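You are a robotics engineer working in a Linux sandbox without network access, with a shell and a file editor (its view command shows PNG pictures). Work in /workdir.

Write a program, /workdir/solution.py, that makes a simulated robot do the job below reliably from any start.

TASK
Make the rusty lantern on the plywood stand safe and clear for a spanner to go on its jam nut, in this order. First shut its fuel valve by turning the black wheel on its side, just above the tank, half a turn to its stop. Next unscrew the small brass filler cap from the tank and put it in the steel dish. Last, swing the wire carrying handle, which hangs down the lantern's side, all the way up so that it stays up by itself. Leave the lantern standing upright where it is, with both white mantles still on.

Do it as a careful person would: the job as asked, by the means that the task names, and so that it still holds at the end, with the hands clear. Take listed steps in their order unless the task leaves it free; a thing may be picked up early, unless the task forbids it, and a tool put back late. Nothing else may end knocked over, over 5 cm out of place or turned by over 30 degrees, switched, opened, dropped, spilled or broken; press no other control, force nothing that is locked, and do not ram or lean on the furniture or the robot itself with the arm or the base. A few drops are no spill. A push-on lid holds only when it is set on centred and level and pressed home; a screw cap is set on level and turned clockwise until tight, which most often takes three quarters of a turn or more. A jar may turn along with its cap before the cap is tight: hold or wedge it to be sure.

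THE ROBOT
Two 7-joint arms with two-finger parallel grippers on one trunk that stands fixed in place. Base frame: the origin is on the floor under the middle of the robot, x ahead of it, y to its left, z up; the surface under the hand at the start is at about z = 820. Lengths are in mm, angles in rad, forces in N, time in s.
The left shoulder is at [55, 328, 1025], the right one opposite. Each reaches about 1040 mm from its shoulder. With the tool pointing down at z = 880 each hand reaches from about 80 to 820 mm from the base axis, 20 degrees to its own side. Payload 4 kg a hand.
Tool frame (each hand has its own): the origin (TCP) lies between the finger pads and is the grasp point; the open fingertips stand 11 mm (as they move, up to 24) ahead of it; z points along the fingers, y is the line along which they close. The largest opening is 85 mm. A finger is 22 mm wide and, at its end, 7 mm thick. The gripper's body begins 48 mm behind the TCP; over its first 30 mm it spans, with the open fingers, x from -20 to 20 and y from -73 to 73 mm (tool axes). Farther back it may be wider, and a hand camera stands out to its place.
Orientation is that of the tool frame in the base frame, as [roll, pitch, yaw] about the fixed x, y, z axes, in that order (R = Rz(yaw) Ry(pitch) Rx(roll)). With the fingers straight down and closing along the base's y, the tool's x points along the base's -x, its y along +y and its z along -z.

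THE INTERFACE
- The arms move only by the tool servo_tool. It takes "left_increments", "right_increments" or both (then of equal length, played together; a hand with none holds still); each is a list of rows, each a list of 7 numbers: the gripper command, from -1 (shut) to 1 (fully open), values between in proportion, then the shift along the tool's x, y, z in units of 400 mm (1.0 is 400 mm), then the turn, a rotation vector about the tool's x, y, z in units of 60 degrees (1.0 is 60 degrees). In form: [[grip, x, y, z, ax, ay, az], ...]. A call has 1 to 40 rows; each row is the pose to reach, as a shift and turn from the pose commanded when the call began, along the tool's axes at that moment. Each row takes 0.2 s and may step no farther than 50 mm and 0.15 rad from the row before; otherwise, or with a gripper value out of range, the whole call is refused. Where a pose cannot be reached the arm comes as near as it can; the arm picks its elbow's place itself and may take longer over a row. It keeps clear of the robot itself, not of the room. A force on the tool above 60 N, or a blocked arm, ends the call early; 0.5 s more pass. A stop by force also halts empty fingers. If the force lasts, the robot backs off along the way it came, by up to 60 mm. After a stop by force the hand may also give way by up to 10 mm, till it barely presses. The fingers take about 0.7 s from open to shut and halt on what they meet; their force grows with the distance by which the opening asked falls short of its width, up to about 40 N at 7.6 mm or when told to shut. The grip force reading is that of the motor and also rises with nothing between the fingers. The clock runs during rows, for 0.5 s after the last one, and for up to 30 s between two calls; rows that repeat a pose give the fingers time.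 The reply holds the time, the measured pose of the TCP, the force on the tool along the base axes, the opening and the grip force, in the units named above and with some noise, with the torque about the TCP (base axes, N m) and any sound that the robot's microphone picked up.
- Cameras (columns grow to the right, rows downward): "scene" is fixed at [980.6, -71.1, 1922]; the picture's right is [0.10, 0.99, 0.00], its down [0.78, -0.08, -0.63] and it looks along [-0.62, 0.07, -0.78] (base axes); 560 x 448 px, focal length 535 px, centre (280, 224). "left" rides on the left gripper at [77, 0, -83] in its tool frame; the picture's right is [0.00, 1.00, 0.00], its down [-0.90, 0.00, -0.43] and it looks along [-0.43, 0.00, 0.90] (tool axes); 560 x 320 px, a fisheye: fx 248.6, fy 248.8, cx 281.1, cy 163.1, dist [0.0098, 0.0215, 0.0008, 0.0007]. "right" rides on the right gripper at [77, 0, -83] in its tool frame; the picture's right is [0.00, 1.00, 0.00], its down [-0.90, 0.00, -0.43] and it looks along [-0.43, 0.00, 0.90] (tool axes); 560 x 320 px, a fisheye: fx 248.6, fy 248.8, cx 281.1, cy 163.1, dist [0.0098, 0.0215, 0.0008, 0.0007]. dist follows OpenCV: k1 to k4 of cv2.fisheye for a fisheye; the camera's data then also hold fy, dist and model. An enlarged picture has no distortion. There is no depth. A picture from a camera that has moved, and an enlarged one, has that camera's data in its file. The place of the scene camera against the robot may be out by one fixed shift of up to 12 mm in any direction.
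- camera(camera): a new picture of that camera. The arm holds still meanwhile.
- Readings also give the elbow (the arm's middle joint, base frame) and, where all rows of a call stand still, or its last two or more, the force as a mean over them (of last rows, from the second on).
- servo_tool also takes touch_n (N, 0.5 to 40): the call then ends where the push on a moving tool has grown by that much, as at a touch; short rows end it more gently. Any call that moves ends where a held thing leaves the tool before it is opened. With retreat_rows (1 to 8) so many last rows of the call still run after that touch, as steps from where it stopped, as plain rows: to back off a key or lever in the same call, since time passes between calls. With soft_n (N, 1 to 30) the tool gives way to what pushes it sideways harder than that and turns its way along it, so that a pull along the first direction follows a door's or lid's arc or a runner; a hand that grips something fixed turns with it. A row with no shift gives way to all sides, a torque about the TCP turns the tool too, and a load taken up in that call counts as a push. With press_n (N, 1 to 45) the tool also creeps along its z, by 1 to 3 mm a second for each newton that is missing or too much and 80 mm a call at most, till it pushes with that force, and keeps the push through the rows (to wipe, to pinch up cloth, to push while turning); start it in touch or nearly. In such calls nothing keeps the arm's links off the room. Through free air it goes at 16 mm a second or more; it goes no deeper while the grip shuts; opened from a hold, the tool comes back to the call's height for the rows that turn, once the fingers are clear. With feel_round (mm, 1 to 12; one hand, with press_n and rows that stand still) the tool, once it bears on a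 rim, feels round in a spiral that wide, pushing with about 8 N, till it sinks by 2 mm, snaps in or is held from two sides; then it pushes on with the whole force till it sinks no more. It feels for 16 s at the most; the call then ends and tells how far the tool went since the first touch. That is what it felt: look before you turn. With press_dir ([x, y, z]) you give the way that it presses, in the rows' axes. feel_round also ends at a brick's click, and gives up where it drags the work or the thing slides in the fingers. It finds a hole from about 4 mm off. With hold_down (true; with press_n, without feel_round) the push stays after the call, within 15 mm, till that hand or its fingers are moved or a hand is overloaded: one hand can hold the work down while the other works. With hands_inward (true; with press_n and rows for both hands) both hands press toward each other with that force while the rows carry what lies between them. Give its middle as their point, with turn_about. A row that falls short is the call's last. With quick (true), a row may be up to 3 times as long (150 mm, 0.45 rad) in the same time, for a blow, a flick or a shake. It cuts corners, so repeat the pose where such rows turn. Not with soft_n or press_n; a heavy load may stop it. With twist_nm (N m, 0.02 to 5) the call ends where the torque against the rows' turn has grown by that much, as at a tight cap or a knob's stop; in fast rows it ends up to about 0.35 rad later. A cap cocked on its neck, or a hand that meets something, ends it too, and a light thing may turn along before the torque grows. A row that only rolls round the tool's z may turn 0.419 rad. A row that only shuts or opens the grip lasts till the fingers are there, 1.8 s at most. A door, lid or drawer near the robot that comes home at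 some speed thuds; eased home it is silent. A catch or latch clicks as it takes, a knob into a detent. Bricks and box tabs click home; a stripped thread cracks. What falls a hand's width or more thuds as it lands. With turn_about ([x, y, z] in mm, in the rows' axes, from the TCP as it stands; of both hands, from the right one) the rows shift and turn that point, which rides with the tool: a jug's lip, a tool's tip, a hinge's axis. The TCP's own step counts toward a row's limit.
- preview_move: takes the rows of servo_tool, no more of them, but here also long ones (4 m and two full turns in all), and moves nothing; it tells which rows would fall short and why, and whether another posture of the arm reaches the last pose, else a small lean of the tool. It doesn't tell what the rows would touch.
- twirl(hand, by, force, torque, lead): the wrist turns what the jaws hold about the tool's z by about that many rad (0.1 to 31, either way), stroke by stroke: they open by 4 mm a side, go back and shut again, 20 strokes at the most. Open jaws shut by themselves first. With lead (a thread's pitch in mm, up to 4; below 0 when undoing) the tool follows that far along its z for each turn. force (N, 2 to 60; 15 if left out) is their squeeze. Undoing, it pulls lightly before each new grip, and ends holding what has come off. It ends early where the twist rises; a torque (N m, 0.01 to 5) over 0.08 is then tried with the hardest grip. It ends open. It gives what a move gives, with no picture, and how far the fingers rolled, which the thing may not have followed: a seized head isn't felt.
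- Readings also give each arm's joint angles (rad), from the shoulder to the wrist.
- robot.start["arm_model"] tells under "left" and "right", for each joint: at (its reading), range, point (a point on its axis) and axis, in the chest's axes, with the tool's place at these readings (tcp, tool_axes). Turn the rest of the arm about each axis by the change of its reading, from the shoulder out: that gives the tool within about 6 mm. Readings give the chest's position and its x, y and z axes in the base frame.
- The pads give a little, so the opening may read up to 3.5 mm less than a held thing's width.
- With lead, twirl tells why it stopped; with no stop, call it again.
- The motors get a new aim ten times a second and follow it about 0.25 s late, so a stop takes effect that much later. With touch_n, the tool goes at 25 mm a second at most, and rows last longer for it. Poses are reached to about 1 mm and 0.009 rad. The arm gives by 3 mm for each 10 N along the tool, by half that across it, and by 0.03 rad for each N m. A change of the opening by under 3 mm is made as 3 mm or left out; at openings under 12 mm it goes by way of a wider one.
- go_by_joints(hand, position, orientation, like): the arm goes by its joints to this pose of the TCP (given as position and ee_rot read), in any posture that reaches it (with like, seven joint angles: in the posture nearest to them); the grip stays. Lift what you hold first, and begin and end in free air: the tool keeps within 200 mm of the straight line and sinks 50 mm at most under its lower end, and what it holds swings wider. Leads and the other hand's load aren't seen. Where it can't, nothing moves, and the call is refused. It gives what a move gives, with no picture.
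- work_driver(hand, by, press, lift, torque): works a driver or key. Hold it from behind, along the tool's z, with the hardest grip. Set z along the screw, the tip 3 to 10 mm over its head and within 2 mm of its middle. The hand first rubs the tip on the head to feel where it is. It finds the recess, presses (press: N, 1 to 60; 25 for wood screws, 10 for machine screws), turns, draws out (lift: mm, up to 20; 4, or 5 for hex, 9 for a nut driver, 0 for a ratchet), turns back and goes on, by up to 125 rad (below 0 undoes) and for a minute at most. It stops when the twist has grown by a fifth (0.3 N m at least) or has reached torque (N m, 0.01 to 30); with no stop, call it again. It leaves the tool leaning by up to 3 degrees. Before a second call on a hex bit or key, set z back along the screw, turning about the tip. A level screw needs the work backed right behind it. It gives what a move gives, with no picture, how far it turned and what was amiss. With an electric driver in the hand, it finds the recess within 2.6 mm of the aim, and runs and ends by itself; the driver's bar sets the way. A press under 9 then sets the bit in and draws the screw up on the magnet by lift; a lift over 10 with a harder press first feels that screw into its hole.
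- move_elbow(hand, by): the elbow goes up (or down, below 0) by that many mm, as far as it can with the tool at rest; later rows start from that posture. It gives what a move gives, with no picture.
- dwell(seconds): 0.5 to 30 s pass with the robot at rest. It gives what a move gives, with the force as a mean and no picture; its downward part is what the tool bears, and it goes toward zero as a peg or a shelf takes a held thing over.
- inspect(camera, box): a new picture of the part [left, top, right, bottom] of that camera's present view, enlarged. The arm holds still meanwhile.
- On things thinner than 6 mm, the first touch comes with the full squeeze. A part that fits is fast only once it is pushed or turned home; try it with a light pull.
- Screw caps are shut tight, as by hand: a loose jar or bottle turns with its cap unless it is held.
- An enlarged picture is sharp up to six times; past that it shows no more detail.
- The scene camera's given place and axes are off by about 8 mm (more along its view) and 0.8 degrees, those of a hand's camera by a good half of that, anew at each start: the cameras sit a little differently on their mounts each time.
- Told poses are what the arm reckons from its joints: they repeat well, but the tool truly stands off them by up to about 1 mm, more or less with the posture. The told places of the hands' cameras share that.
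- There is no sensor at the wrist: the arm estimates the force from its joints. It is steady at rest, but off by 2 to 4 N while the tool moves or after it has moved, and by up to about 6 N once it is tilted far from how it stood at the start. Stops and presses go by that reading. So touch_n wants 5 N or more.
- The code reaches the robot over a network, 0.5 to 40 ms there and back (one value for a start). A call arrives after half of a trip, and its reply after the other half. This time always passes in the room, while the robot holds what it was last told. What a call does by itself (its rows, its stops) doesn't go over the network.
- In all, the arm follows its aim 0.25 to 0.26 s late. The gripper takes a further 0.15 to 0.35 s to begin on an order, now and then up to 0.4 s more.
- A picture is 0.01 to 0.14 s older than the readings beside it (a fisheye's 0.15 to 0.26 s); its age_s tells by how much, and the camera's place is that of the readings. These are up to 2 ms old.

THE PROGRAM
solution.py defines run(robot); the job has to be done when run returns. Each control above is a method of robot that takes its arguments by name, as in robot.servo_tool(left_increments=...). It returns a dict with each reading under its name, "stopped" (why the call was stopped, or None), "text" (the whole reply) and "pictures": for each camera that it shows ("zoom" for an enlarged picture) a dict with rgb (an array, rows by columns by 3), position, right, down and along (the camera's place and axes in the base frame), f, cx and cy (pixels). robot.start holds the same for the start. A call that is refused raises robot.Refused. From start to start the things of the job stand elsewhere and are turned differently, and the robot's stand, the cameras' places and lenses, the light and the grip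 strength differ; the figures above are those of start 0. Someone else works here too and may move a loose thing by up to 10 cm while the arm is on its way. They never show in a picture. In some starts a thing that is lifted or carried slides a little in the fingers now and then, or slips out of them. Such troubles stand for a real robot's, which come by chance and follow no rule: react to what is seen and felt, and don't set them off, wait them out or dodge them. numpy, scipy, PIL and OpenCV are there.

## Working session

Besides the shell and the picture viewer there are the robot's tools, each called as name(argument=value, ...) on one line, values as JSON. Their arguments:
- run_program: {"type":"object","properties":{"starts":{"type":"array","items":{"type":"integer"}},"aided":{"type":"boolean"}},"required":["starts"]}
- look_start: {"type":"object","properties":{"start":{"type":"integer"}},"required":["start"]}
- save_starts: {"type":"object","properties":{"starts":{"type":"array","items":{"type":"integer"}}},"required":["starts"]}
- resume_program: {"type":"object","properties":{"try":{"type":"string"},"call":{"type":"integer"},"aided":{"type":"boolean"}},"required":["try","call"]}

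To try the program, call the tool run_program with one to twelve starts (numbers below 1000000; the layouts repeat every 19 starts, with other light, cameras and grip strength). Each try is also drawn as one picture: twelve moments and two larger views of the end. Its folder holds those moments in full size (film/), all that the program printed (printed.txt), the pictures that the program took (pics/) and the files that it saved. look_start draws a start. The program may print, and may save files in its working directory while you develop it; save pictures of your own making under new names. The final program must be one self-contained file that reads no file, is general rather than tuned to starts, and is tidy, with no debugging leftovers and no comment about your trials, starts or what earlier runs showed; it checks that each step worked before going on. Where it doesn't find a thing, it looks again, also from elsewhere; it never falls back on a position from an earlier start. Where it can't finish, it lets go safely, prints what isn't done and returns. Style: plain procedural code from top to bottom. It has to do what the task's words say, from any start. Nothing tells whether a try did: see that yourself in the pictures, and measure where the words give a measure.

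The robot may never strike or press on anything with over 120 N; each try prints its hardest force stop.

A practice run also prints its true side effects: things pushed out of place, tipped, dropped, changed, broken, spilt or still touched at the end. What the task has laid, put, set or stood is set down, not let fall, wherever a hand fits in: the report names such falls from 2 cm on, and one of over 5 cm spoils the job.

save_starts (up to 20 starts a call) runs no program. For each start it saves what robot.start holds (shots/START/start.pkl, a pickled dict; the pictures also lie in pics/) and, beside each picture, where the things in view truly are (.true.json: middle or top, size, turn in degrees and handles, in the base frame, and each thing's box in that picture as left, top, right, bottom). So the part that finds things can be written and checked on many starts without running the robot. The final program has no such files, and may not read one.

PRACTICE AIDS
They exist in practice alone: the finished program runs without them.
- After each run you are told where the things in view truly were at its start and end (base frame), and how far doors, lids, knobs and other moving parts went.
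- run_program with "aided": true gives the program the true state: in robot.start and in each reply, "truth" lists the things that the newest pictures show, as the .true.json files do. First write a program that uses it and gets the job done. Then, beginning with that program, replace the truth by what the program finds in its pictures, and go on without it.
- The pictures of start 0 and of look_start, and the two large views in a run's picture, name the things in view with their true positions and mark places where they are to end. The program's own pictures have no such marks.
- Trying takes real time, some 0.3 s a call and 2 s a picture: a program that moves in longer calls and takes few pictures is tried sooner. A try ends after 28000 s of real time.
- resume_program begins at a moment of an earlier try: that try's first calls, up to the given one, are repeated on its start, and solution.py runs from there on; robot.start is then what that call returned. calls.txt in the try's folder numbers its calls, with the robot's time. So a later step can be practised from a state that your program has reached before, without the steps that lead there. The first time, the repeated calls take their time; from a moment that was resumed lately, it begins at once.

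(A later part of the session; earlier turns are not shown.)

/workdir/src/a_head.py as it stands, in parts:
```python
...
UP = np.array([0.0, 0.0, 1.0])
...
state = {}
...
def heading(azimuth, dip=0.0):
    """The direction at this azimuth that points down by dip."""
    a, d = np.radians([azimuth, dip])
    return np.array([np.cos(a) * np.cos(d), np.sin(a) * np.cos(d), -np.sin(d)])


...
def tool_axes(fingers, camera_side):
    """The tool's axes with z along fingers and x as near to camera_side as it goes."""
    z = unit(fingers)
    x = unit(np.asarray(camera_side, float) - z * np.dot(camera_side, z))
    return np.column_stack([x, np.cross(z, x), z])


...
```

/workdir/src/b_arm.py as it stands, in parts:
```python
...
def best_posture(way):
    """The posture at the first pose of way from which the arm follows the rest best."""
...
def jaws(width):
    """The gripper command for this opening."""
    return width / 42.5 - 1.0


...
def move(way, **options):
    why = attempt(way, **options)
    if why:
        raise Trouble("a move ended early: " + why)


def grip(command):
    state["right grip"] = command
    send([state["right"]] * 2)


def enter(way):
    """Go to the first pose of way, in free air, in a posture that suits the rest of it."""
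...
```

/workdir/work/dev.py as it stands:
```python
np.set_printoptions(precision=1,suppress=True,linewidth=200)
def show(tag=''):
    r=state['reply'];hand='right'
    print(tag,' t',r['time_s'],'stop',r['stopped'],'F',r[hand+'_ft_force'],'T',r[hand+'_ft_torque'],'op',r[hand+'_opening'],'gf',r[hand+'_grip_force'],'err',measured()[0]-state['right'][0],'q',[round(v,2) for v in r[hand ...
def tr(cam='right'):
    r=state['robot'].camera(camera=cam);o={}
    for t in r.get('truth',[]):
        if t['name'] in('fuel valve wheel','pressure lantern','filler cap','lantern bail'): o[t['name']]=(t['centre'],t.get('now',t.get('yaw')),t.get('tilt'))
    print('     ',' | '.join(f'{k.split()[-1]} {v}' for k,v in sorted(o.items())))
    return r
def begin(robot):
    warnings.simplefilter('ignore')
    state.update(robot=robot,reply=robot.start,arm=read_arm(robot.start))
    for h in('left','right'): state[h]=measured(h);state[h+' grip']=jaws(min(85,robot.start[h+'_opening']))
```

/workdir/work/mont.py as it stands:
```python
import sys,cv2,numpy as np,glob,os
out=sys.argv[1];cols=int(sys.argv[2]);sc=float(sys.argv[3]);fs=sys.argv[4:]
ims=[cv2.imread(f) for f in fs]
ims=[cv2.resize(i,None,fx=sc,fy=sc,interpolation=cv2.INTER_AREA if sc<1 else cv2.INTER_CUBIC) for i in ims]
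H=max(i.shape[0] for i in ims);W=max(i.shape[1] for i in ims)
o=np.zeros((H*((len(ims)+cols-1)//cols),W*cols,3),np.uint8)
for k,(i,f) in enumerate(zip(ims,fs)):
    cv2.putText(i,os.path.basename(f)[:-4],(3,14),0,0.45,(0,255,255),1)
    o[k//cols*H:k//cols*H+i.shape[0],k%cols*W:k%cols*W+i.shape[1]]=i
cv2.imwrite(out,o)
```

```bash
cd /workdir && d=$(ls -d runs/* | tail -1); echo $d; cat $d/printed.txt | sed 's/| wheel.*| lantern/L/; s/ q \[.*//' ; python3 work/mont.py work/m.png 5 0.55 $(ls $d/pics/*zoom.png)
```

```text
runs/011_start0
stroke 0  t 119.9 stop None F [-0.8, 1.8, 0.3] T [-0.25, 0.1, -0.03] op 22.1 gf 40.0 err [-0.   0.4  0.5]
      cap ([512.0, 147.0, 970.0], -88.0, 0) L ([589.0, 151.0, 1052.0], -89.0, 0)
up 3  t 122.0 stop None F [1.2, 1.2, -4.8] T [-0.32, 0.19, -0.03] op 22.1 gf 40.0 err [ 0.6  0.3 -1. ]
      cap ([513.0, 147.0, 972.0], -88.0, 0) L ([590.0, 151.0, 1053.0], -89.0, 0)
up 6  t 124.1 stop None F [1.5, 0.9, -4.9] T [-0.17, 0.2, 0.13] op 22.1 gf 39.8 err [ 1.4  0.8 -1.1]
      cap ([513.0, 147.0, 974.0], -88.0, 1) L ([592.0, 151.0, 1054.0], -89.0, 1)
stroke 1  t 134.2 stop None F [1.5, 0.7, 1.9] T [-0.38, 0.42, 0.13] op 22.1 gf 39.3 err [0.3 0.3 0.3]
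      cap ([512.0, 147.0, 970.0], -28.0, 0) L ([589.0, 151.0, 1052.0], -89.0, 0)
up 3  t 136.4 stop None F [2.7, 0.0, -2.6] T [-0.37, 0.6, 0.22] op 22.1 gf 39.9 err [ 0.5  0.7 -0.3]
      cap ([513.0, 147.0, 973.0], -28.0, 1) L ([591.0, 151.0, 1053.0], -90.0, 1)
up 6  t 138.5 stop None F [2.1, 0.1, -2.9] T [-0.23, 0.54, 0.2] op 22.1 gf 39.7 err [ 0.4  1.  -0.3]
      cap ([513.0, 148.0, 976.0], -29.0, 2) L ([592.0, 152.0, 1055.0], -90.0, 2)
stroke 2  t 148.8 stop None F [-0.3, 0.7, 2.8] T [-0.46, 0.37, 0.03] op 22.1 gf 39.9 err [-0.5  0.7  1. ]
      cap ([511.0, 147.0, 971.0], 32.0, 0) L ([588.0, 151.0, 1052.0], -90.0, 0)
up 3  t 150.9 stop None F [0.9, 0.6, -2.3] T [-0.36, 0.37, 0.03] op 22.1 gf 39.6 err [ 0.4  0.4 -1.1]
      cap ([512.0, 147.0, 972.0], 32.0, 0) L ([590.0, 151.0, 1053.0], -90.0, 0)
up 6  t 153.0 stop None F [2.0, 0.9, -2.6] T [-0.48, 0.49, 0.04] op 22.1 gf 39.9 err [ 0.7  0.7 -1.2]
      cap ([513.0, 147.0, 975.0], 32.0, 1) L ([591.0, 151.0, 1054.0], -90.0, 1)
stroke 3  t 162.5 stop None F [0.3, 1.1, 2.9] T [-0.46, 0.21, 0.06] op 22.1 gf 40.1 err [-0.5  0.5  0.8]
      cap ([511.0, 147.0, 972.0], 92.0, 0) L ([588.0, 151.0, 1052.0], -90.0, 0)
up 3  t 164.7 stop None F [0.3, 2.0, 1.9] T [-0.55, 0.08, -0.07] op 22.1 gf 40.1 err [-0.6  0.3  0.3]
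      cap ([511.0, 147.0, 974.0], 92.0, 0) L ([588.0, 151.0, 1052.0], -90.0, 0)
up 6  t 166.8 stop None F [0.1, 1.7, 0.6] T [-0.45, 0.11, -0.14] op 22.1 gf 40.3 err [0.3 0.3 0.6]
      cap ([512.0, 147.0, 977.0], 92.0, 0) L ([588.0, 151.0, 1052.0], -90.0, 0)
stroke 4  t 175.9 stop None F [2.1, 2.5, 1.5] T [-0.49, 0.15, -0.41] op 22.1 gf 39.8 err [-0.1 -0.   0.4]
      cap ([512.0, 146.0, 971.0], 138.0, 0) L ([565.0, 202.0, 1052.0], -46.0, 0)
up 3  t 178.1 stop None F [0.3, 1.0, 0.6] T [-0.26, 0.1, -0.13] op 22.1 gf 39.8 err [-0.4  0.2  0.5]
      cap ([511.0, 146.0, 974.0], 138.0, 0) L ([565.0, 202.0, 1052.0], -46.0, 0)
up 6  t 180.2 stop None F [-0.5, 1.7, 0.9] T [-0.32, 0.01, -0.15] op 22.1 gf 39.9 err [-0.1  0.4  0.2]
      cap ([511.0, 147.0, 977.0], 138.0, 0) L ([565.0, 202.0, 1052.0], -46.0, 0)
```

View /workdir/work/m.png

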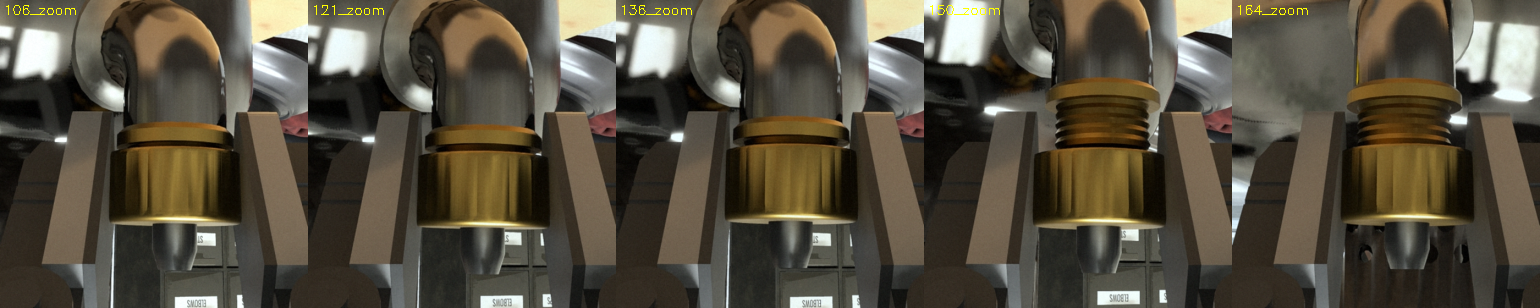

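```bash
cd /workdir && cat src/a_head.py src/b_arm.py work/dev.py > solution.py; cat >> solution.py <<'E'
def run(robot):
    begin(robot)
    state['lantern']=np.array([600,150,885,0.])
    piv=np.array([600.3,149.5,1122]);h=heading(28);o=heading(28-90)
    def B(b,back=0):
        a=np.radians(21+b);d=o*np.sin(a)-UP*np.cos(a);n=o*np.cos(a)+UP*np.sin(a)
        return piv+d*140-n*7.5-h*(74+12+back),tool_axes(h,-d)
    stage=(B(30,110)[0]+o*90+UP*60,B(30)[1])
    way=[stage,B(0,70),B(0)]+[B(b) for b in range(5,161,5)]+[B(160,80)]
    print(stage[0],best_posture(way))
    move([(state['right'][0]+[0,-100,80],state['right'][1])]);show()
    enter(way);show()
    grip(jaws(22))
    move([B(0,70)]);show();tr();robot.inspect(camera='right',box=[120,0,440,320])
    move([B(0)],step=10,touch_n=8);show();tr();robot.inspect(camera='right',box=[230,160,330,260])
    grip(jaws(13));show()
    move([B(b) for b in range(4,91,4)]);show(90);tr()
    move([B(85)]);show(85);tr()
    move([B(b) for b in range(88,151,4)]);show(150);tr()
    move([B(146)]);show(146);tr()
    for b in (156,160,162,164,166,160):
        move([B(b)],step=4);show(b);tr()
    grip(jaws(26))
    move([B(160,80)]);show();tr();robot.inspect(camera='right',box=[120,0,440,320])
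    robot.dwell(seconds=5)
    tr('scene')
E
```

```text
(no output)
```

resume_program(try="007_start0", call=32, aided=true)

```text
start 0: the program crashed; ended at 46 s after 1 calls; force stops 0; side effects: none; picture: runs/012_start0/film.png
truly, at the start (base frame, mm): fuel valve wheel middle [604.0, 74.0, 989.0], turned to 180.0 degrees (shut 0.0, open 180.0); pressure lantern middle [590.0, 150.0, 1052.0], turned -90.0 degrees; parts dish top [300.0, -294.0, 834.0], turned 110.0 degrees; lantern bail middle [620.0, 108.0, 1003.0], turned to -0.0 degrees (shut 0.0, open 160.0); lantern mantle middle [601.0, 174.0, 1089.0], turned -90.0 degrees; filler cap middle [513.0, 147.0, 968.0], turned -90.0 degrees; looped generator tube middle [580.0, 146.0, 1069.0], turned -90.0 degrees; steel parts dish middle [300.0, -294.0, 841.0], turned 110.0 degrees; lantern mantle middle [601.0, 131.0, 1088.0], turned -90.0 degrees; generator jam nut middle [592.0, 144.0, 1023.0], turned to 0.0 degrees (shut 0.0, open 1440.0); pump plunger middle [480.0, -250.0, 830.0], slid to 0.0 (shut 0.0, open 90.0); lighter trigger middle [524.0, -259.0, 829.0], slid to -0.0 (shut 0.0, open 9.0); brass hand pump middle [480.0, -180.0, 830.0], turned 90.0 degrees; long gas lighter middle [536.0, -283.0, 829.0], turned -90.0 degrees; hard foam pad middle [630.0, 372.0, 840.0], turned -90.0 degrees; wire brush middle [400.0, -570.0, 840.0], turned -82.0 degrees
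truly, at the end (base frame, mm): fuel valve wheel middle [605.0, 73.0, 989.0], turned to -0.0 degrees (shut 0.0, open 180.0); pressure lantern middle [590.0, 150.0, 1052.0], turned -89.0 degrees; parts dish top [300.0, -294.0, 834.0], turned 110.0 degrees; lantern bail middle [620.0, 108.0, 1003.0], turned to -0.0 degrees (shut 0.0, open 160.0); long gas lighter middle [536.0, -283.0, 829.0], turned -90.0 degrees; lighter trigger middle [524.0, -259.0, 829.0], slid to -0.0 (shut 0.0, open 9.0); brass hand pump middle [480.0, -180.0, 830.0], turned 90.0 degrees; pump plunger middle [480.0, -250.0, 830.0], slid to 0.0 (shut 0.0, open 90.0); five-sixteenths spanner middle [670.0, 54.0, 887.0], turned 18.0 degrees; lantern mantle middle [601.0, 130.0, 1088.0], turned -89.0 degrees; glue drip tile middle [760.0, -80.0, 823.0], turned -78.0 degrees; looped generator tube middle [580.0, 145.0, 1069.0], turned -89.0 degrees; metal polish tin middle [770.0, -350.0, 832.0], turned -90.0 degrees; lantern mantle middle [600.0, 174.0, 1089.0], turned -89.0 degrees; filler cap middle [513.0, 145.0, 968.0], turned -89.0 degrees; plywood work stand middle [600.0, 131.0, 852.0], turned -84.0 degrees
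truly, parts that move: fuel valve wheel turns from 0 (shut) to 180 (open) degrees: 180 at the start, -0 to 180 on the way, -0 at the end; lantern bail turns from 0 (shut) to 160 (open) degrees: -0 at the start, -0 to -0 on the way, -0 at the end; generator jam nut turns from 0 (shut) to 1440 (open) degrees: 0 at the start, 0 to 0 on the way, 0 at the end; pump plunger slides from 0 (shut) to 90 (open) mm: 0 at the start, 0 to 0 on the way, 0 at the end; lighter trigger slides from 0 (shut) to 9 (open) mm: -0 at the start, -0 to -0 on the way, -0 at the end; right mantle holder turns from 0 (shut) to 8 (open) degrees: 0 at the start, 0 to 0 on the way, 0 at the end
[ 518.4 -113.9 1088.1] (None, -inf)
  t 46.2 stop None F [3.1, 1.2, -0.9] T [0.15, -0.03, 0.69] op 38.5 gf 0.0 err [-0.8 -0.5  0.3] q [-0.56, 1.06, -0.63, 1.29, 2.16, -1.46, -0.99]
Traceback (most recent call last):
  File "solution.py", line 256, in run
    enter(way);show()
    ~~~~~^^^^^
  File "solution.py", line 222, in enter
    raise Trouble("the arm cannot follow the way it needs")
<run_path>.Trouble: the arm cannot follow the way it needs
```

```bash
cd /workdir && d=$(ls -d runs/* | tail -1); echo $d; cat $d/printed.txt | sed 's/cap.*| bail/bail/' ; python3 work/mont.py work/m.png 4 0.75 $(ls $d/pics/*zoom.png) $(ls $d/pics/*scene.png|tail -1)
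```

```text
runs/012_start0
[ 518.4 -113.9 1088.1] (None, -inf)
  t 46.2 stop None F [3.1, 1.2, -0.9] T [0.15, -0.03, 0.69] op 38.5 gf 0.0 err [-0.8 -0.5  0.3] q [-0.56, 1.06, -0.63, 1.29, 2.16, -1.46, -0.99]
Traceback (most recent call last):
  File "solution.py", line 256, in run
    enter(way);show()
    ~~~~~^^^^^
  File "solution.py", line 222, in enter
    raise Trouble("the arm cannot follow the way it needs")
<run_path>.Trouble: the arm cannot follow the way it needsls: cannot access 'runs/012_start0/pics/*zoom.png': No such file or directory
ls: cannot access 'runs/012_start0/pics/*scene.png': No such file or directory
Traceback (most recent call last):
  File "/workdir/work/mont.py", line 5, in <module>
    H=max(i.shape[0] for i in ims);W=max(i.shape[1] for i in ims)
ValueError: max() iterable argument is empty
```

View /workdir/work/m.png

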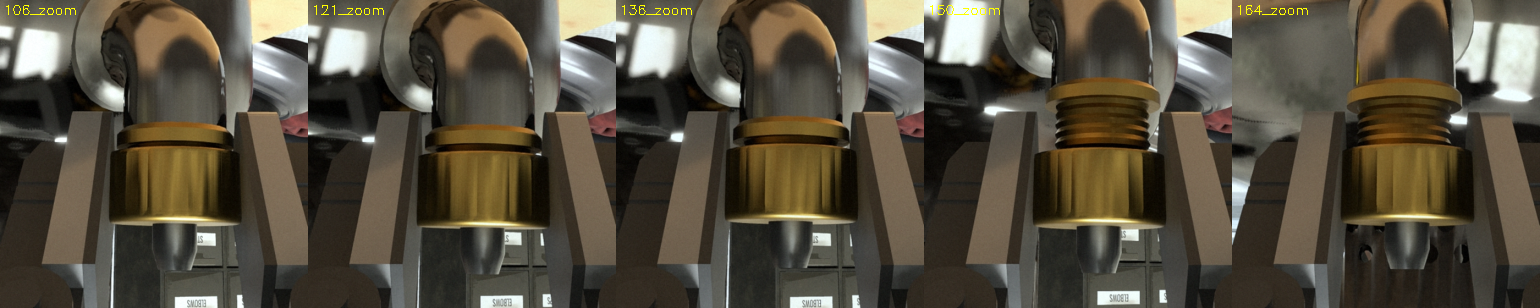

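```bash
cd /workdir; ls . src work runs; cat src/a_head.py src/b_arm.py work/dev.py
```

```text
.:
pics
runs
shots
solution.py
src
start0
work

runs:
002_start0
003_start0
004_start0
005_start0
006_start0
007_start0
008_start0
009_start0
010_start0
011_start0
012_start0

src:
a_head.py
b_arm.py

work:
cal0.npy
dev.py
geo.pkl
io.py
kin.py
lib0.py
m.png
m2.png
mont.py
ov00.png
ov01.png
ov02.png
ov03.png
ov04.png
ov05.png
ov06.png
ov07.png
ov08.png
ov09.png
ov10.png
ov11.png
ov12.png
ov13.png
ov14.png
ov15.png
ov16.png
ov17.png
ov18.png
ov19.png
ov20.png
ov21.png
ov22.png
ov23.png
ov24.png
ov25.png
ov26.png
ov27.png
ov28.png
ov29.png
ov30.png
ov31.png
ov32.png
ov33.png
ov34.png
ov35.png
ov36.png
scenes_a.png
scenes_b.png
t1.py
t2.py
t3.py
t4.py
t5.py
t6.py
truth.py
"""Shut the lantern's valve, put its filler cap in the dish and raise its handle.

The right hand does the work; the left one is parked out of its way. A wire-frame
model of the lantern is fitted to the pictures, which also shows how the hand's
camera really sits on its mount. Lengths are in mm, angles in degrees unless a
name says otherwise.
"""
import warnings

import cv2
import numpy as np
from scipy.interpolate import CubicSpline
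from scipy.spatial.transform import Rotation

UP = np.array([0.0, 0.0, 1.0])
TABLE_Z = 820.0
SHUT = -1.0

state = {}


class Trouble(Exception):
    """A step cannot be finished."""


# ---------------------------------------------------------------- geometry

def unit(v):
    v = np.asarray(v, float)
    return v / np.linalg.norm(v, axis=-1, keepdims=True)


def heading(azimuth, dip=0.0):
    """The direction at this azimuth that points down by dip."""
    a, d = np.radians([azimuth, dip])
    return np.array([np.cos(a) * np.cos(d), np.sin(a) * np.cos(d), -np.sin(d)])


def azimuth_of(v):
    return float(np.degrees(np.arctan2(v[1], v[0])))


def wrapped(angle):
    return (angle + 180.0) % 360.0 - 180.0


def turn(axis, angle):
    return Rotation.from_rotvec(unit(axis) * np.radians(angle)).as_matrix()


def tool_axes(fingers, camera_side):
    """The tool's axes with z along fingers and x as near to camera_side as it goes."""
    z = unit(fingers)
    x = unit(np.asarray(camera_side, float) - z * np.dot(camera_side, z))
    return np.column_stack([x, np.cross(z, x), z])


def angle_between(R0, R1):
    return float(np.degrees(Rotation.from_matrix(R0.T @ R1).magnitude()))


def in_steps(start, way, step, sweep):
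    """Poses from start through those of way, at most step and sweep apart."""
    poses, (p, R) = [], start
    for p1, R1 in way:
        spin = Rotation.from_matrix(R.T @ R1).as_rotvec()
        n = int(np.ceil(max(np.linalg.norm(p1 - p) / step, angle_between(R, R1) / sweep, 0.5)))
        for share in np.arange(1, n + 1) / n:
            poses.append((p + (p1 - p) * share, R @ Rotation.from_rotvec(spin * share).as_matrix()))
        p, R = p1, R1
    return poses


# ---------------------------------------------------------------- the right arm's postures

def read_arm(start):
    """The right arm's joints and tool in the base frame."""
    model = start["arm_model"]["right"]
    axes, origin = np.array(start["chest axes"], float), np.array(start["chest position"], float)
    return {"at": np.array(model["at"]), "range": np.array(model["range"]),
            "point": np.array(model["point"]) @ axes + origin,
            "axis": unit(np.array(model["axis"]) @ axes),
            "tcp": np.array(model["tcp"]) @ axes + origin,
            "tool": Rotation.from_matrix((np.array(model["tool_axes"]) @ axes).T).as_matrix()}


def forward(Q):
    """Tool places, tool axes, joint places and joint axes of each posture in Q."""
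    arm = state["arm"]
    R, shift = np.tile(np.eye(3), (len(Q), 1, 1)), np.zeros((len(Q), 3))
    places, axes = [], []
    for j, (point, axis) in enumerate(zip(arm["point"], arm["axis"])):
        places.append(R @ point + shift)
        axes.append(R @ axis)
        R = R @ Rotation.from_rotvec(np.outer(Q[:, j] - arm["at"][j], axis)).as_matrix()
        shift = places[-1] - R @ point
    return R @ arm["tcp"] + shift, R @ arm["tool"], np.stack(places, 1), np.stack(axes, 1)


def settle(Q, pose, rounds):
    """Bring each posture to the pose by least joint motion; also tell which got there."""
    low, high = state["arm"]["range"].T
    for _ in range(rounds):
        p, R, places, axes = forward(Q)
        miss = np.hstack([(pose[0] - p) / 300, Rotation.from_matrix(pose[1] @ R.swapaxes(1, 2)).as_rotvec()])
        J = np.concatenate([np.cross(axes, p[:, None] - places) / 300, axes], 2)
        change = (J @ np.linalg.solve(J.swapaxes(1, 2) @ J + 1e-3 * np.eye(6), miss[..., None]))[..., 0]
        Q = np.clip(Q + change / np.maximum(1, np.abs(change).max(1, keepdims=True) / 0.4), low, high)
    return Q, np.linalg.norm(miss, axis=1) < 0.006


def clearance(Q, tool_too=False):
    """How far the arm's links stay from the table, the trunk and the lantern."""
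    p, R, places, _ = forward(Q)
    elbow, wrist, flange = places[:, 3], places[:, 5], places[:, 6]
    points = [elbow + (wrist - elbow) * share for share in (0, 0.33, 0.67, 1)] + [flange]
    if tool_too:
        points += [p, p + R @ [77.0, 0.0, -83.0]]
    points = np.stack(points, 1)
    gap = np.minimum(points[..., 2] - TABLE_Z - 100, np.hypot(points[..., 0] - 30, points[..., 1]) - 130)
    foot = state["lantern"][:3]
    aside = np.linalg.norm(points[..., :2] - foot[:2], axis=2) - 135
    return np.minimum(gap, np.maximum(aside, points[..., 2] - foot[2] - 520)).min(1)


def ease(Q):
    """How far (rad) each posture is from joint stops, straight joints and obstacles."""
    low, high = state["arm"]["range"].T
    return np.min([np.minimum(Q - low, high - Q).min(1), np.abs(Q[:, 5]), np.abs(Q[:, 1]) + 0.15,
                   clearance(Q) / 100 + 0.1], axis=0)


def follow(Q, way):
    """The postures in which those of Q end along way, and their least ease on it."""
    least = np.full(len(Q), np.inf)
    for pose in in_steps(way[0], way, 25, 6):
        Q, there = settle(Q, pose, 4)
        least = np.minimum(least, np.where(there, ease(Q), -np.inf))
    return Q, least


def joints_now():
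    return np.array([state["reply"]["right_joint angles"]])


def best_posture(way):
    """The posture at the first pose of way from which the arm follows the rest best."""
    low, high = state["arm"]["range"].T
    seeds = np.random.default_rng(0).uniform(low, high, (400, 7))
    seeds[:, 1] = 0.7 * np.abs(seeds[:, 1])
    now = joints_now()
    Q, there = settle(np.vstack([now, seeds]), way[0], 40)
    Q = Q[there & (Q[:, 1] > 0)]
    if not len(Q):
        return None, -np.inf
    least = follow(Q, way)[1]
    swing = np.min([clearance(now + (Q - now) * share, True) for share in np.linspace(0.1, 0.9, 9)], axis=0)
    worth = np.minimum(least, 0.45) - 0.015 * np.abs(Q - now).sum(1) - np.maximum(0, 30 - swing) / 200
    best = int(np.argmax(worth))
    return Q[best], least[best]


# ---------------------------------------------------------------- moving

def act(tool, **arguments):
    state["reply"] = getattr(state["robot"], tool)(**arguments)
    return state["reply"]


def measured(hand="right"):
    reply = state["reply"]
    return (np.array(reply[hand + "_position"], float),
            Rotation.from_euler("xyz", reply[hand + "_ee_rot"]).as_matrix())


def opening():
    return state["reply"]["right_opening"]


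def jaws(width):
    """The gripper command for this opening."""
    return width / 42.5 - 1.0


def send(poses, hand="right", **options):
    """Play these poses as rows; tell why that ended early, or None."""
    for first in range(0, len(poses), 40):
        (p0, R0), part = state[hand], poses[first:first + 40]
        rows = [[float(state[hand + " grip"]), *(R0.T @ (p - p0) / 400).tolist(),
                 *(Rotation.from_matrix(R0.T @ R).as_rotvec() * 3 / np.pi).tolist()] for p, R in part]
        reply = act("servo_tool", **{hand + "_increments": rows}, **options)
        p, R = measured(hand)
        short = ("out of reach" in reply["text"] or np.linalg.norm(p - part[-1][0]) > 8
                 or angle_between(R, part[-1][1]) > 4)
        if reply["stopped"] or short:
            state[hand] = p, R
            return reply["stopped"] or "the arm fell short"
        state[hand] = part[-1]
    return None


def attempt(way, step=40.0, sweep=7.5, hand="right", **options):
    """Move through these poses; tell why that ended early, or None."""
    return send(in_steps(state[hand], way, step, sweep), hand, **options)


def move(way, **options):
    why = attempt(way, **options)
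    if why:
        raise Trouble("a move ended early: " + why)


def grip(command):
    state["right grip"] = command
    send([state["right"]] * 2)


def enter(way):
    """Go to the first pose of way, in free air, in a posture that suits the rest of it."""
    posture, least = best_posture(way)
    if least < 0:
        raise Trouble("the arm cannot follow the way it needs")
    p, R = way[0]
    reply = act("go_by_joints", hand="right", position=p.tolist(), like=posture.tolist(),
                orientation=Rotation.from_matrix(R).as_euler("xyz").tolist())
    state["right"] = measured()
    if reply["stopped"]:
        raise Trouble("a change of posture ended early: " + reply["stopped"])


np.set_printoptions(precision=1,suppress=True,linewidth=200)
def show(tag=''):
    r=state['reply'];hand='right'
    print(tag,' t',r['time_s'],'stop',r['stopped'],'F',r[hand+'_ft_force'],'T',r[hand+'_ft_torque'],'op',r[hand+'_opening'],'gf',r[hand+'_grip_force'],'err',measured()[0]-state['right'][0],'q',[round(v,2) for v in r[hand+'_joint angles']])
def tr(cam='right'):
    r=state['robot'].camera(camera=cam);o={}
    for t in r.get('truth',[]):
        if t['name'] in('fuel valve wheel','pressure lantern','filler cap','lantern bail'): o[t['name']]=(t['centre'],t.get('now',t.get('yaw')),t.get('tilt'))
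    print('     ',' | '.join(f'{k.split()[-1]} {v}' for k,v in sorted(o.items())))
    return r
def begin(robot):
    warnings.simplefilter('ignore')
    state.update(robot=robot,reply=robot.start,arm=read_arm(robot.start))
    for h in('left','right'): state[h]=measured(h);state[h+' grip']=jaws(min(85,robot.start[h+'_opening']))
```

```bash
cd /workdir; cat work/t3.py work/t4.py work/io.py work/truth.py work/mont.py; sed -n '/^def run/,$p' solution.py
```

```text
exec(open('work/lib0.py').read());exec(open('work/kin.py').read());exec(open('work/io.py').read())
from scipy.optimize import least_squares
from scipy.ndimage import map_coordinates,gaussian_filter
from scipy.interpolate import CubicSpline
import glob,pickle,sys
np.set_printoptions(precision=2,suppress=True,linewidth=200)
pics=[]
for run in ('006_start0','004_start0'):
    for f in sorted(glob.glob(f'runs/{run}/pics/*.json')):
        f=f[:-5]
        if f.endswith('true'): continue
        if f.endswith('right') or f.endswith('left'): r=load(f);h=int(f.endswith('left'))
        if f.endswith('zoom'):
            p=load(f);p['A']=np.column_stack([r['right'],r['down'],r['along']]);p['h']=h;p['name']=f
            im=cv2.GaussianBlur(np.sqrt(p['rgb'].astype(np.float32)*255),(0,0),1.0)
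            p['im']=im;pics.append(p)
C=np.array([600,150,0.])
def fix(p,x):
    q=dict(p);c=x[6*p['h']:6*p['h']+6];A=p['A']
    q['position']=p['position']+A@c[:3];D=Rot.from_rotvec(A@c[3:]/1000).as_matrix()
    for k in('right','down','along'): q[k]=D@p[k]
    return q
G=dict(rz=1124.5,ro=71.5,ri=57.5,pz=1008.3,pr=72.5,dz=1011,dr=41,tz=886,tr=69,pa=27,pb=67.4,pt=67,rodx=0,rody=0,
  capx=-87,capy=-3,capz=970,capr=11,wx=4.3,wy=-82,wz=989,wr=9.5,ba=27.3,bl=21,bz=1122,
  b0=77,b1=79,b2=81,b3=83,b4=78,b5=61,b6=31,apex=218,n0=0,n1=0,n2=0,n3=0,n4=0,n5=0,n6=0,n7=0,ox=0,oy=0,pox=0,poy=0)
keys=list(G)
def circ(c,r,a0=0,a1=360,n=40):
    a=np.radians(np.linspace(a0,a1,n,endpoint=False))
    return np.column_stack([c[0]+r*np.cos(a),c[1]+r*np.sin(a),a*0+c[2]]),np.column_stack([-np.sin(a),np.cos(a),a*0])
def line(a,b,n):
    a=np.array(a,float);b=np.array(b,float);return a+np.linspace(0,1,n)[:,None]*(b-a),np.tile(unit(b-a),(n,1))
def model(g):
    parts=[(circ([g['ox'],g['oy'],g['rz']],g['ro']),0),(circ([g['ox'],g['oy'],g['rz']],g['ri']),0),(circ([g['pox'],g['poy'],g['pz']],g['pr'],180,505),0),(circ([0,0,g['dz']],g['dr'],n=24),0),(circ([0,0,g['tz']],g['tr']),0),
      (circ([g['capx'],g['capy'],g['capz']],g['capr'],n=16),0)]
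    for k in range(4):
        a=np.radians(g['pa']+90*k);u=np.array([np.cos(a),np.sin(a),0])
        parts.append((line(u*g['pb']+[0,0,1016],u*g['pt']+[0,0,1118],10),2.1))
    parts.append((line([g['rodx'],g['rody'],1160],[g['rodx'],g['rody'],1215],8),2.3))
    P,Tn=circ([0,0,0],g['wr'],n=16);parts.append(((P[:,[0,2,1]]+[g['wx'],g['wy'],g['wz']],Tn[:,[0,2,1]]),0))
    a=np.radians(g['ba']);h=np.array([np.cos(a),np.sin(a),0]);o=np.array([h[1],-h[0],0]);l=np.radians(g['bl']);d=o*np.sin(l)-np.array([0,0,np.cos(l)])
    t=[10,45,80,115,150,185,210];s=[g['b%d'%i] for i in range(7)]
    nn=[g['n%d'%i] for i in range(7)];K=np.array([[-b,a,c] for a,b,c in zip(t,s,nn)]+[[0,g['apex'],g['n7']]]+[[b,a,c] for a,b,c in zip(t,s,nn)][::-1])
    cs=CubicSpline(np.arange(15),K);u=np.linspace(0,14,57);B=np.array([h,d,np.cross(d,h)])
    Tn=cs(u,1)@B
    parts.append(((cs(u)@B+[0,0,g['bz']],Tn/np.linalg.norm(Tn,axis=1)[:,None]),2.1))
    return np.vstack([p[0][0] for p in parts])+C,np.vstack([p[0][1] for p in parts]),np.concatenate([np.full(len(p[0][0]),p[1]) for p in parts]),np.concatenate([np.full(len(p[0][0]),i) for i,p in enumerate(parts)])
def visible(q,P):
    e=q['position'];ok=np.ones(len(P),bool)
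    for z,r in [(1009,70),(990,36),(960,50),(945,64),(930,67),(915,67),(900,67),(892,67),(889,67.5)]:
        t=(z-P[:,2])/(e[2]-P[:,2]+1e-9);X=P+t[:,None]*(e-P)
        ok&=~((t>0)&(t<1)&(np.abs(P[:,2]-z)>1.5)&(np.hypot(X[:,0]-C[0],X[:,1]-C[1])<r))
    return ok
def match(q,P,Tn,rad,sig):
    uv=project(q,P);t=project(q,P+Tn)-uv;tl=np.linalg.norm(t,axis=1);t/=tl[:,None];n=np.column_stack([-t[:,1],t[:,0]])
    dep=(P-q['position'])@q['along'];sc=q['f']/dep
    ok=visible(q,P)&(dep>30)&(uv.min(1)>10)&(uv.max(1)<550)&(tl>0.4*sc)
    off=np.linspace(-3,3,49)[None]*(sig*sc)[:,None]
    def grad(o):
        X=(uv[:,None]+n[:,None]*o[...,None]-0.5).astype(np.float32);d=n[:,None].astype(np.float32);tt=t[:,None].astype(np.float32)
        g=0
        for k in(-2,0,2):
            a=X+d+k*tt;b=X-d+k*tt
            g=g+cv2.remap(q['im'],a[...,0],a[...,1],cv2.INTER_LINEAR)-cv2.remap(q['im'],b[...,0],b[...,1],cv2.INTER_LINEAR)
        return np.linalg.norm(g,axis=2)/3
    w=(rad*sc)[:,None]
    S=np.sqrt(grad(off-w)*grad(off+w))
    pk=np.zeros_like(S,bool);pk[:,1:-1]=(S[:,1:-1]>=S[:,2:])&(S[:,1:-1]>S[:,:-2])
    sco=pk*S/(S+15)*np.exp(-np.linspace(-3,3,49)**2/4)
    j=sco.argmax(1);i=np.arange(len(P))
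    ok&=(S[i,j]>8)&(sco[i,j]>0)
    return np.where(ok)[0],(uv+n*off[i,j][:,None])[ok],n[ok],sc[ok]
if __name__=='__main__':
  x=np.r_[[-3.45,-2.28,4.99,3.07,0,5.45,-6.25,-2.3,8,2.7,10,1.3],[G[k] for k in keys]];x0=x.copy()
  for sig in (2,2,2,1.5,1.5,1,1,1,.7,.7,.5,.5):
    P,Tn,rad,idx=model(dict(zip(keys,x[12:])))
    M=[match(fix(p,x),P,Tn,rad,sig) for p in pics]
    def res(x):
        P=model(dict(zip(keys,x[12:])))[0]
        o=[x[:12]/np.tile([4,4,4,7,7,7],2)*.3,(x[12:]-x0[12:])*np.array([10 if k in('bz','bl','tz') else .1 for k in keys])]
        for p,(i,uv,n,sc) in zip(pics,M): o.append(((project(fix(p,x),P[i])-uv)*n).sum(1)/sc)
        return np.concatenate(o)
    s=least_squares(res,x,loss=lambda z:np.where(np.arange(len(z))<len(x),np.array([z,z*0+1,z*0]),np.array([np.log1p(z),1/(1+z),-1/(1+z)**2])),f_scale=sig/2,max_nfev=6);x=s.x
    print(sig,len(s.fun),np.median(np.abs(s.fun)))
  print(x[:12]);print({k:round(float(v),1) for k,v in zip(keys,x[12:])})
  pickle.dump(x,open('work/geo.pkl','wb'))
  P=model(dict(zip(keys,x[12:])))[0]
  for k,p in enumerate(pics):
    im=p['rgb'][:,:,::-1].copy();q=fix(p,x)
    for u,v in project(q,P[visible(q,P)]): cv2.circle(im,(int(u*4-2),int(v*4-2)),6,(0,255,0),-1,cv2.LINE_AA,2)
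    cv2.imwrite(f'work/ov{k:02d}.png',im)
src=open('work/t3.py').read().split("if __name__")[0]
exec(src)
from scipy.sparse import lil_matrix
# per-view jitter
vid={};
for p in pics: p['v']=vid.setdefault((p['h'],tuple(p['position'])),len(vid))
NV=len(vid)
G=dict(rz=1124.7,ro=71,ri=56.1,pz=1008.7,pr=72.4,dz=1010.5,dr=39,tz=886,tr=75,pa=27.2,pb=67.1,pt=66.5,rodx=0,rody=0,capx=-86.5,capy=-3,capz=969.8,capr=10.7,wx=3,wy=-82,wz=988.7,wr=9.2)
tt=np.array([8,40,80,115,145,170,195,210]);ss=np.array([75,75,77,80,77,68,48,25.])
BT=np.r_[tt,218,tt[::-1]];BS=np.r_[-ss,0,ss[::-1]]
BN=np.r_[[0,-2,-4,-6,-6,-6,-5,-3],-2,np.zeros(8)]
a=np.radians(27);h=np.array([np.cos(a),np.sin(a),0]);o=np.array([h[1],-h[0],0]);l=np.radians(21);d=o*np.sin(l)-np.array([0,0,np.cos(l)]);nrm=o*np.cos(l)+np.array([0,0,np.sin(l)])
for i in range(17): G['s%d'%i]=BS[i];G['t%d'%i]=BT[i];G['n%d'%i]=BN[i]
keys=list(G)
def model(g):
    parts=[(circ([0,0,g['rz']],g['ro']),0),(circ([0,0,g['rz']],g['ri']),0),(circ([0,0,g['pz']],g['pr'],180,505),0),(circ([0,0,g['dz']],g['dr'],n=24),0),(circ([0,0,g['tz']],g['tr']),0),
      (circ([g['capx'],g['capy'],g['capz']],g['capr'],n=16),0)]
    for k in range(4):
        a=np.radians(g['pa']+90*k);u=np.array([np.cos(a),np.sin(a),0])
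        parts.append((line(u*g['pb']+[0,0,1016],u*g['pt']+[0,0,1118],10),2.1))
    parts.append((line([g['rodx'],g['rody'],1160],[g['rodx'],g['rody'],1215],8),2.3))
    P,Tn=circ([0,0,0],g['wr'],n=16);parts.append(((P[:,[0,2,1]]+[g['wx'],g['wy'],g['wz']],Tn[:,[0,2,1]]),0))
    K=np.array([[g['s%d'%i],g['t%d'%i],g['n%d'%i]] for i in range(17)])
    cs=CubicSpline(np.arange(17),K);u=np.linspace(0,16,81);B=np.array([h,d,nrm])
    Tn=cs(u,1)@B
    parts.append(((cs(u)@B+[0,0,1122],Tn/np.linalg.norm(Tn,axis=1)[:,None]),2.1))
    return np.vstack([p[0][0] for p in parts])+C,np.vstack([p[0][1] for p in parts]),np.concatenate([np.full(len(p[0][0]),p[1]) for p in parts]),np.concatenate([np.full(len(p[0][0]),i) for i,p in enumerate(parts)])
NG=len(keys)
def fix2(p,x):
    q=fix(p,x);j=x[12+NG+6*p['v']:][:6];q['position']=q['position']+j[:3];D=Rot.from_rotvec(j[3:]/1000).as_matrix()
    for k in('right','down','along'): q[k]=D@q[k]
    return q
x=np.r_[[-3,-2.5,5.,3.1,-2,4.1,-5.2,-3.1,8,0.3,7.3,-1],[G[k] for k in keys],np.zeros(6*NV)];x0=x.copy()
pw=np.r_[.5/np.tile([4,4,4,7,7,7],2),[10 if k=='tz' else (1 if k[0]=='t' and k[1].isdigit() and 2<=abs(int(k[1:])-8) else .15) for k in keys],np.tile([2,2,2,1,1,1],NV)]
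x0[:12]=0
for sig in (3,3,2,2,2,1.5,1.5,1,1,1,.7,.7,.5,.5):
    P,Tn,rad,idx=model(dict(zip(keys,x[12:])))
    M=[match(fix2(p,x),P,Tn,rad,sig) for p in pics]
    def res(x):
        P=model(dict(zip(keys,x[12:])))[0]
        return np.concatenate([((project(fix2(p,x),P[i])-uv)*n).sum(1)/sc for p,(i,uv,n,sc) in zip(pics,M)])
    r=res(x);J=np.column_stack([(res(x+np.eye(len(x))[k]*.01)-r)/.01 for k in range(len(x))]);dx=np.zeros(len(x))
    for it in range(5):
        w=1/(1+((r+J@dx)/(sig/2))**2)
        dx=-np.linalg.solve(J.T@(J*w[:,None])+np.diag(pw**2),J.T@(w*r)+pw**2*(x-x0))
    x=x+dx;print(sig,len(r),np.median(np.abs(r)))
g=dict(zip(keys,x[12:]))
print(x[:12]);print({k:round(float(v),1) for k,v in list(g.items())[:22]});print(x[12+NG:].reshape(-1,6))
print(np.array([[g['s%d'%i],g['t%d'%i],g['n%d'%i]] for i in range(17)]).round(1).tolist())
pickle.dump(x,open('work/geo.pkl','wb'))
P=model(g)[0]
for k,p in enumerate(pics):
    im=p['rgb'][:,:,::-1].copy();q=fix2(p,x)
    for u,v in project(q,P[visible(q,P)]): cv2.circle(im,(int(u*4-2),int(v*4-2)),5,(0,255,0),-1,cv2.LINE_AA,2)
    cv2.imwrite(f'work/ov{k:02d}.png',im)
import json,cv2
def load(f):
    d=json.load(open(f+'.json'))
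    for k in ('position','right','down','along','dist'):
        if k in d: d[k]=np.array(d[k],float)
    d['rgb']=cv2.imread(f+'.png')[:,:,::-1].copy()
    return d
def ray(pic,u,v):
    return unit(pic['along']+pic['right']*(u-pic['cx'])/pic['f']+pic['down']*(v-pic['cy'])/pic['f'])
def tri(obs):
    A=np.zeros((3,3));b=np.zeros(3)
    for pic,u,v in obs:
        d=ray(pic,u,v);N=np.eye(3)-np.outer(d,d);A+=N;b+=N@pic['position']
    P=np.linalg.solve(A,b)
    return P,[round(float(np.linalg.norm(np.cross(P-pic['position'],ray(pic,u,v)))),1) for pic,u,v in obs]
import json,glob,numpy as np
def truth(s):
    T={}
    for f in glob.glob(f'/workdir/shots/{s}/pics/*.true.json'):
        for t in json.load(open(f))['things']:
            n=t['name']
            if n=='lantern mantle': n+=str(t['centre'])
            T[n]=t
    return T
import sys,cv2,numpy as np,glob,os
out=sys.argv[1];cols=int(sys.argv[2]);sc=float(sys.argv[3]);fs=sys.argv[4:]
ims=[cv2.imread(f) for f in fs]
ims=[cv2.resize(i,None,fx=sc,fy=sc,interpolation=cv2.INTER_AREA if sc<1 else cv2.INTER_CUBIC) for i in ims]
H=max(i.shape[0] for i in ims);W=max(i.shape[1] for i in ims)
o=np.zeros((H*((len(ims)+cols-1)//cols),W*cols,3),np.uint8)
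for k,(i,f) in enumerate(zip(ims,fs)):
    cv2.putText(i,os.path.basename(f)[:-4],(3,14),0,0.45,(0,255,255),1)
    o[k//cols*H:k//cols*H+i.shape[0],k%cols*W:k%cols*W+i.shape[1]]=i
cv2.imwrite(out,o)
def run(robot):
    begin(robot)
    state['lantern']=np.array([600,150,885,0.])
    piv=np.array([600.3,149.5,1122]);h=heading(28);o=heading(28-90)
    def B(b,back=0):
        a=np.radians(21+b);d=o*np.sin(a)-UP*np.cos(a);n=o*np.cos(a)+UP*np.sin(a)
        return piv+d*140-n*7.5-h*(74+12+back),tool_axes(h,-d)
    stage=(B(30,110)[0]+o*90+UP*60,B(30)[1])
    way=[stage,B(0,70),B(0)]+[B(b) for b in range(5,161,5)]+[B(160,80)]
    print(stage[0],best_posture(way))
    move([(state['right'][0]+[0,-100,80],state['right'][1])]);show()
    enter(way);show()
    grip(jaws(22))
    move([B(0,70)]);show();tr();robot.inspect(camera='right',box=[120,0,440,320])
    move([B(0)],step=10,touch_n=8);show();tr();robot.inspect(camera='right',box=[230,160,330,260])
    grip(jaws(13));show()
    move([B(b) for b in range(4,91,4)]);show(90);tr()
    move([B(85)]);show(85);tr()
    move([B(b) for b in range(88,151,4)]);show(150);tr()
    move([B(146)]);show(146);tr()
    for b in (156,160,162,164,166,160):
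        move([B(b)],step=4);show(b);tr()
    grip(jaws(26))
    move([B(160,80)]);show();tr();robot.inspect(camera='right',box=[120,0,440,320])
    robot.dwell(seconds=5)
    tr('scene')
```

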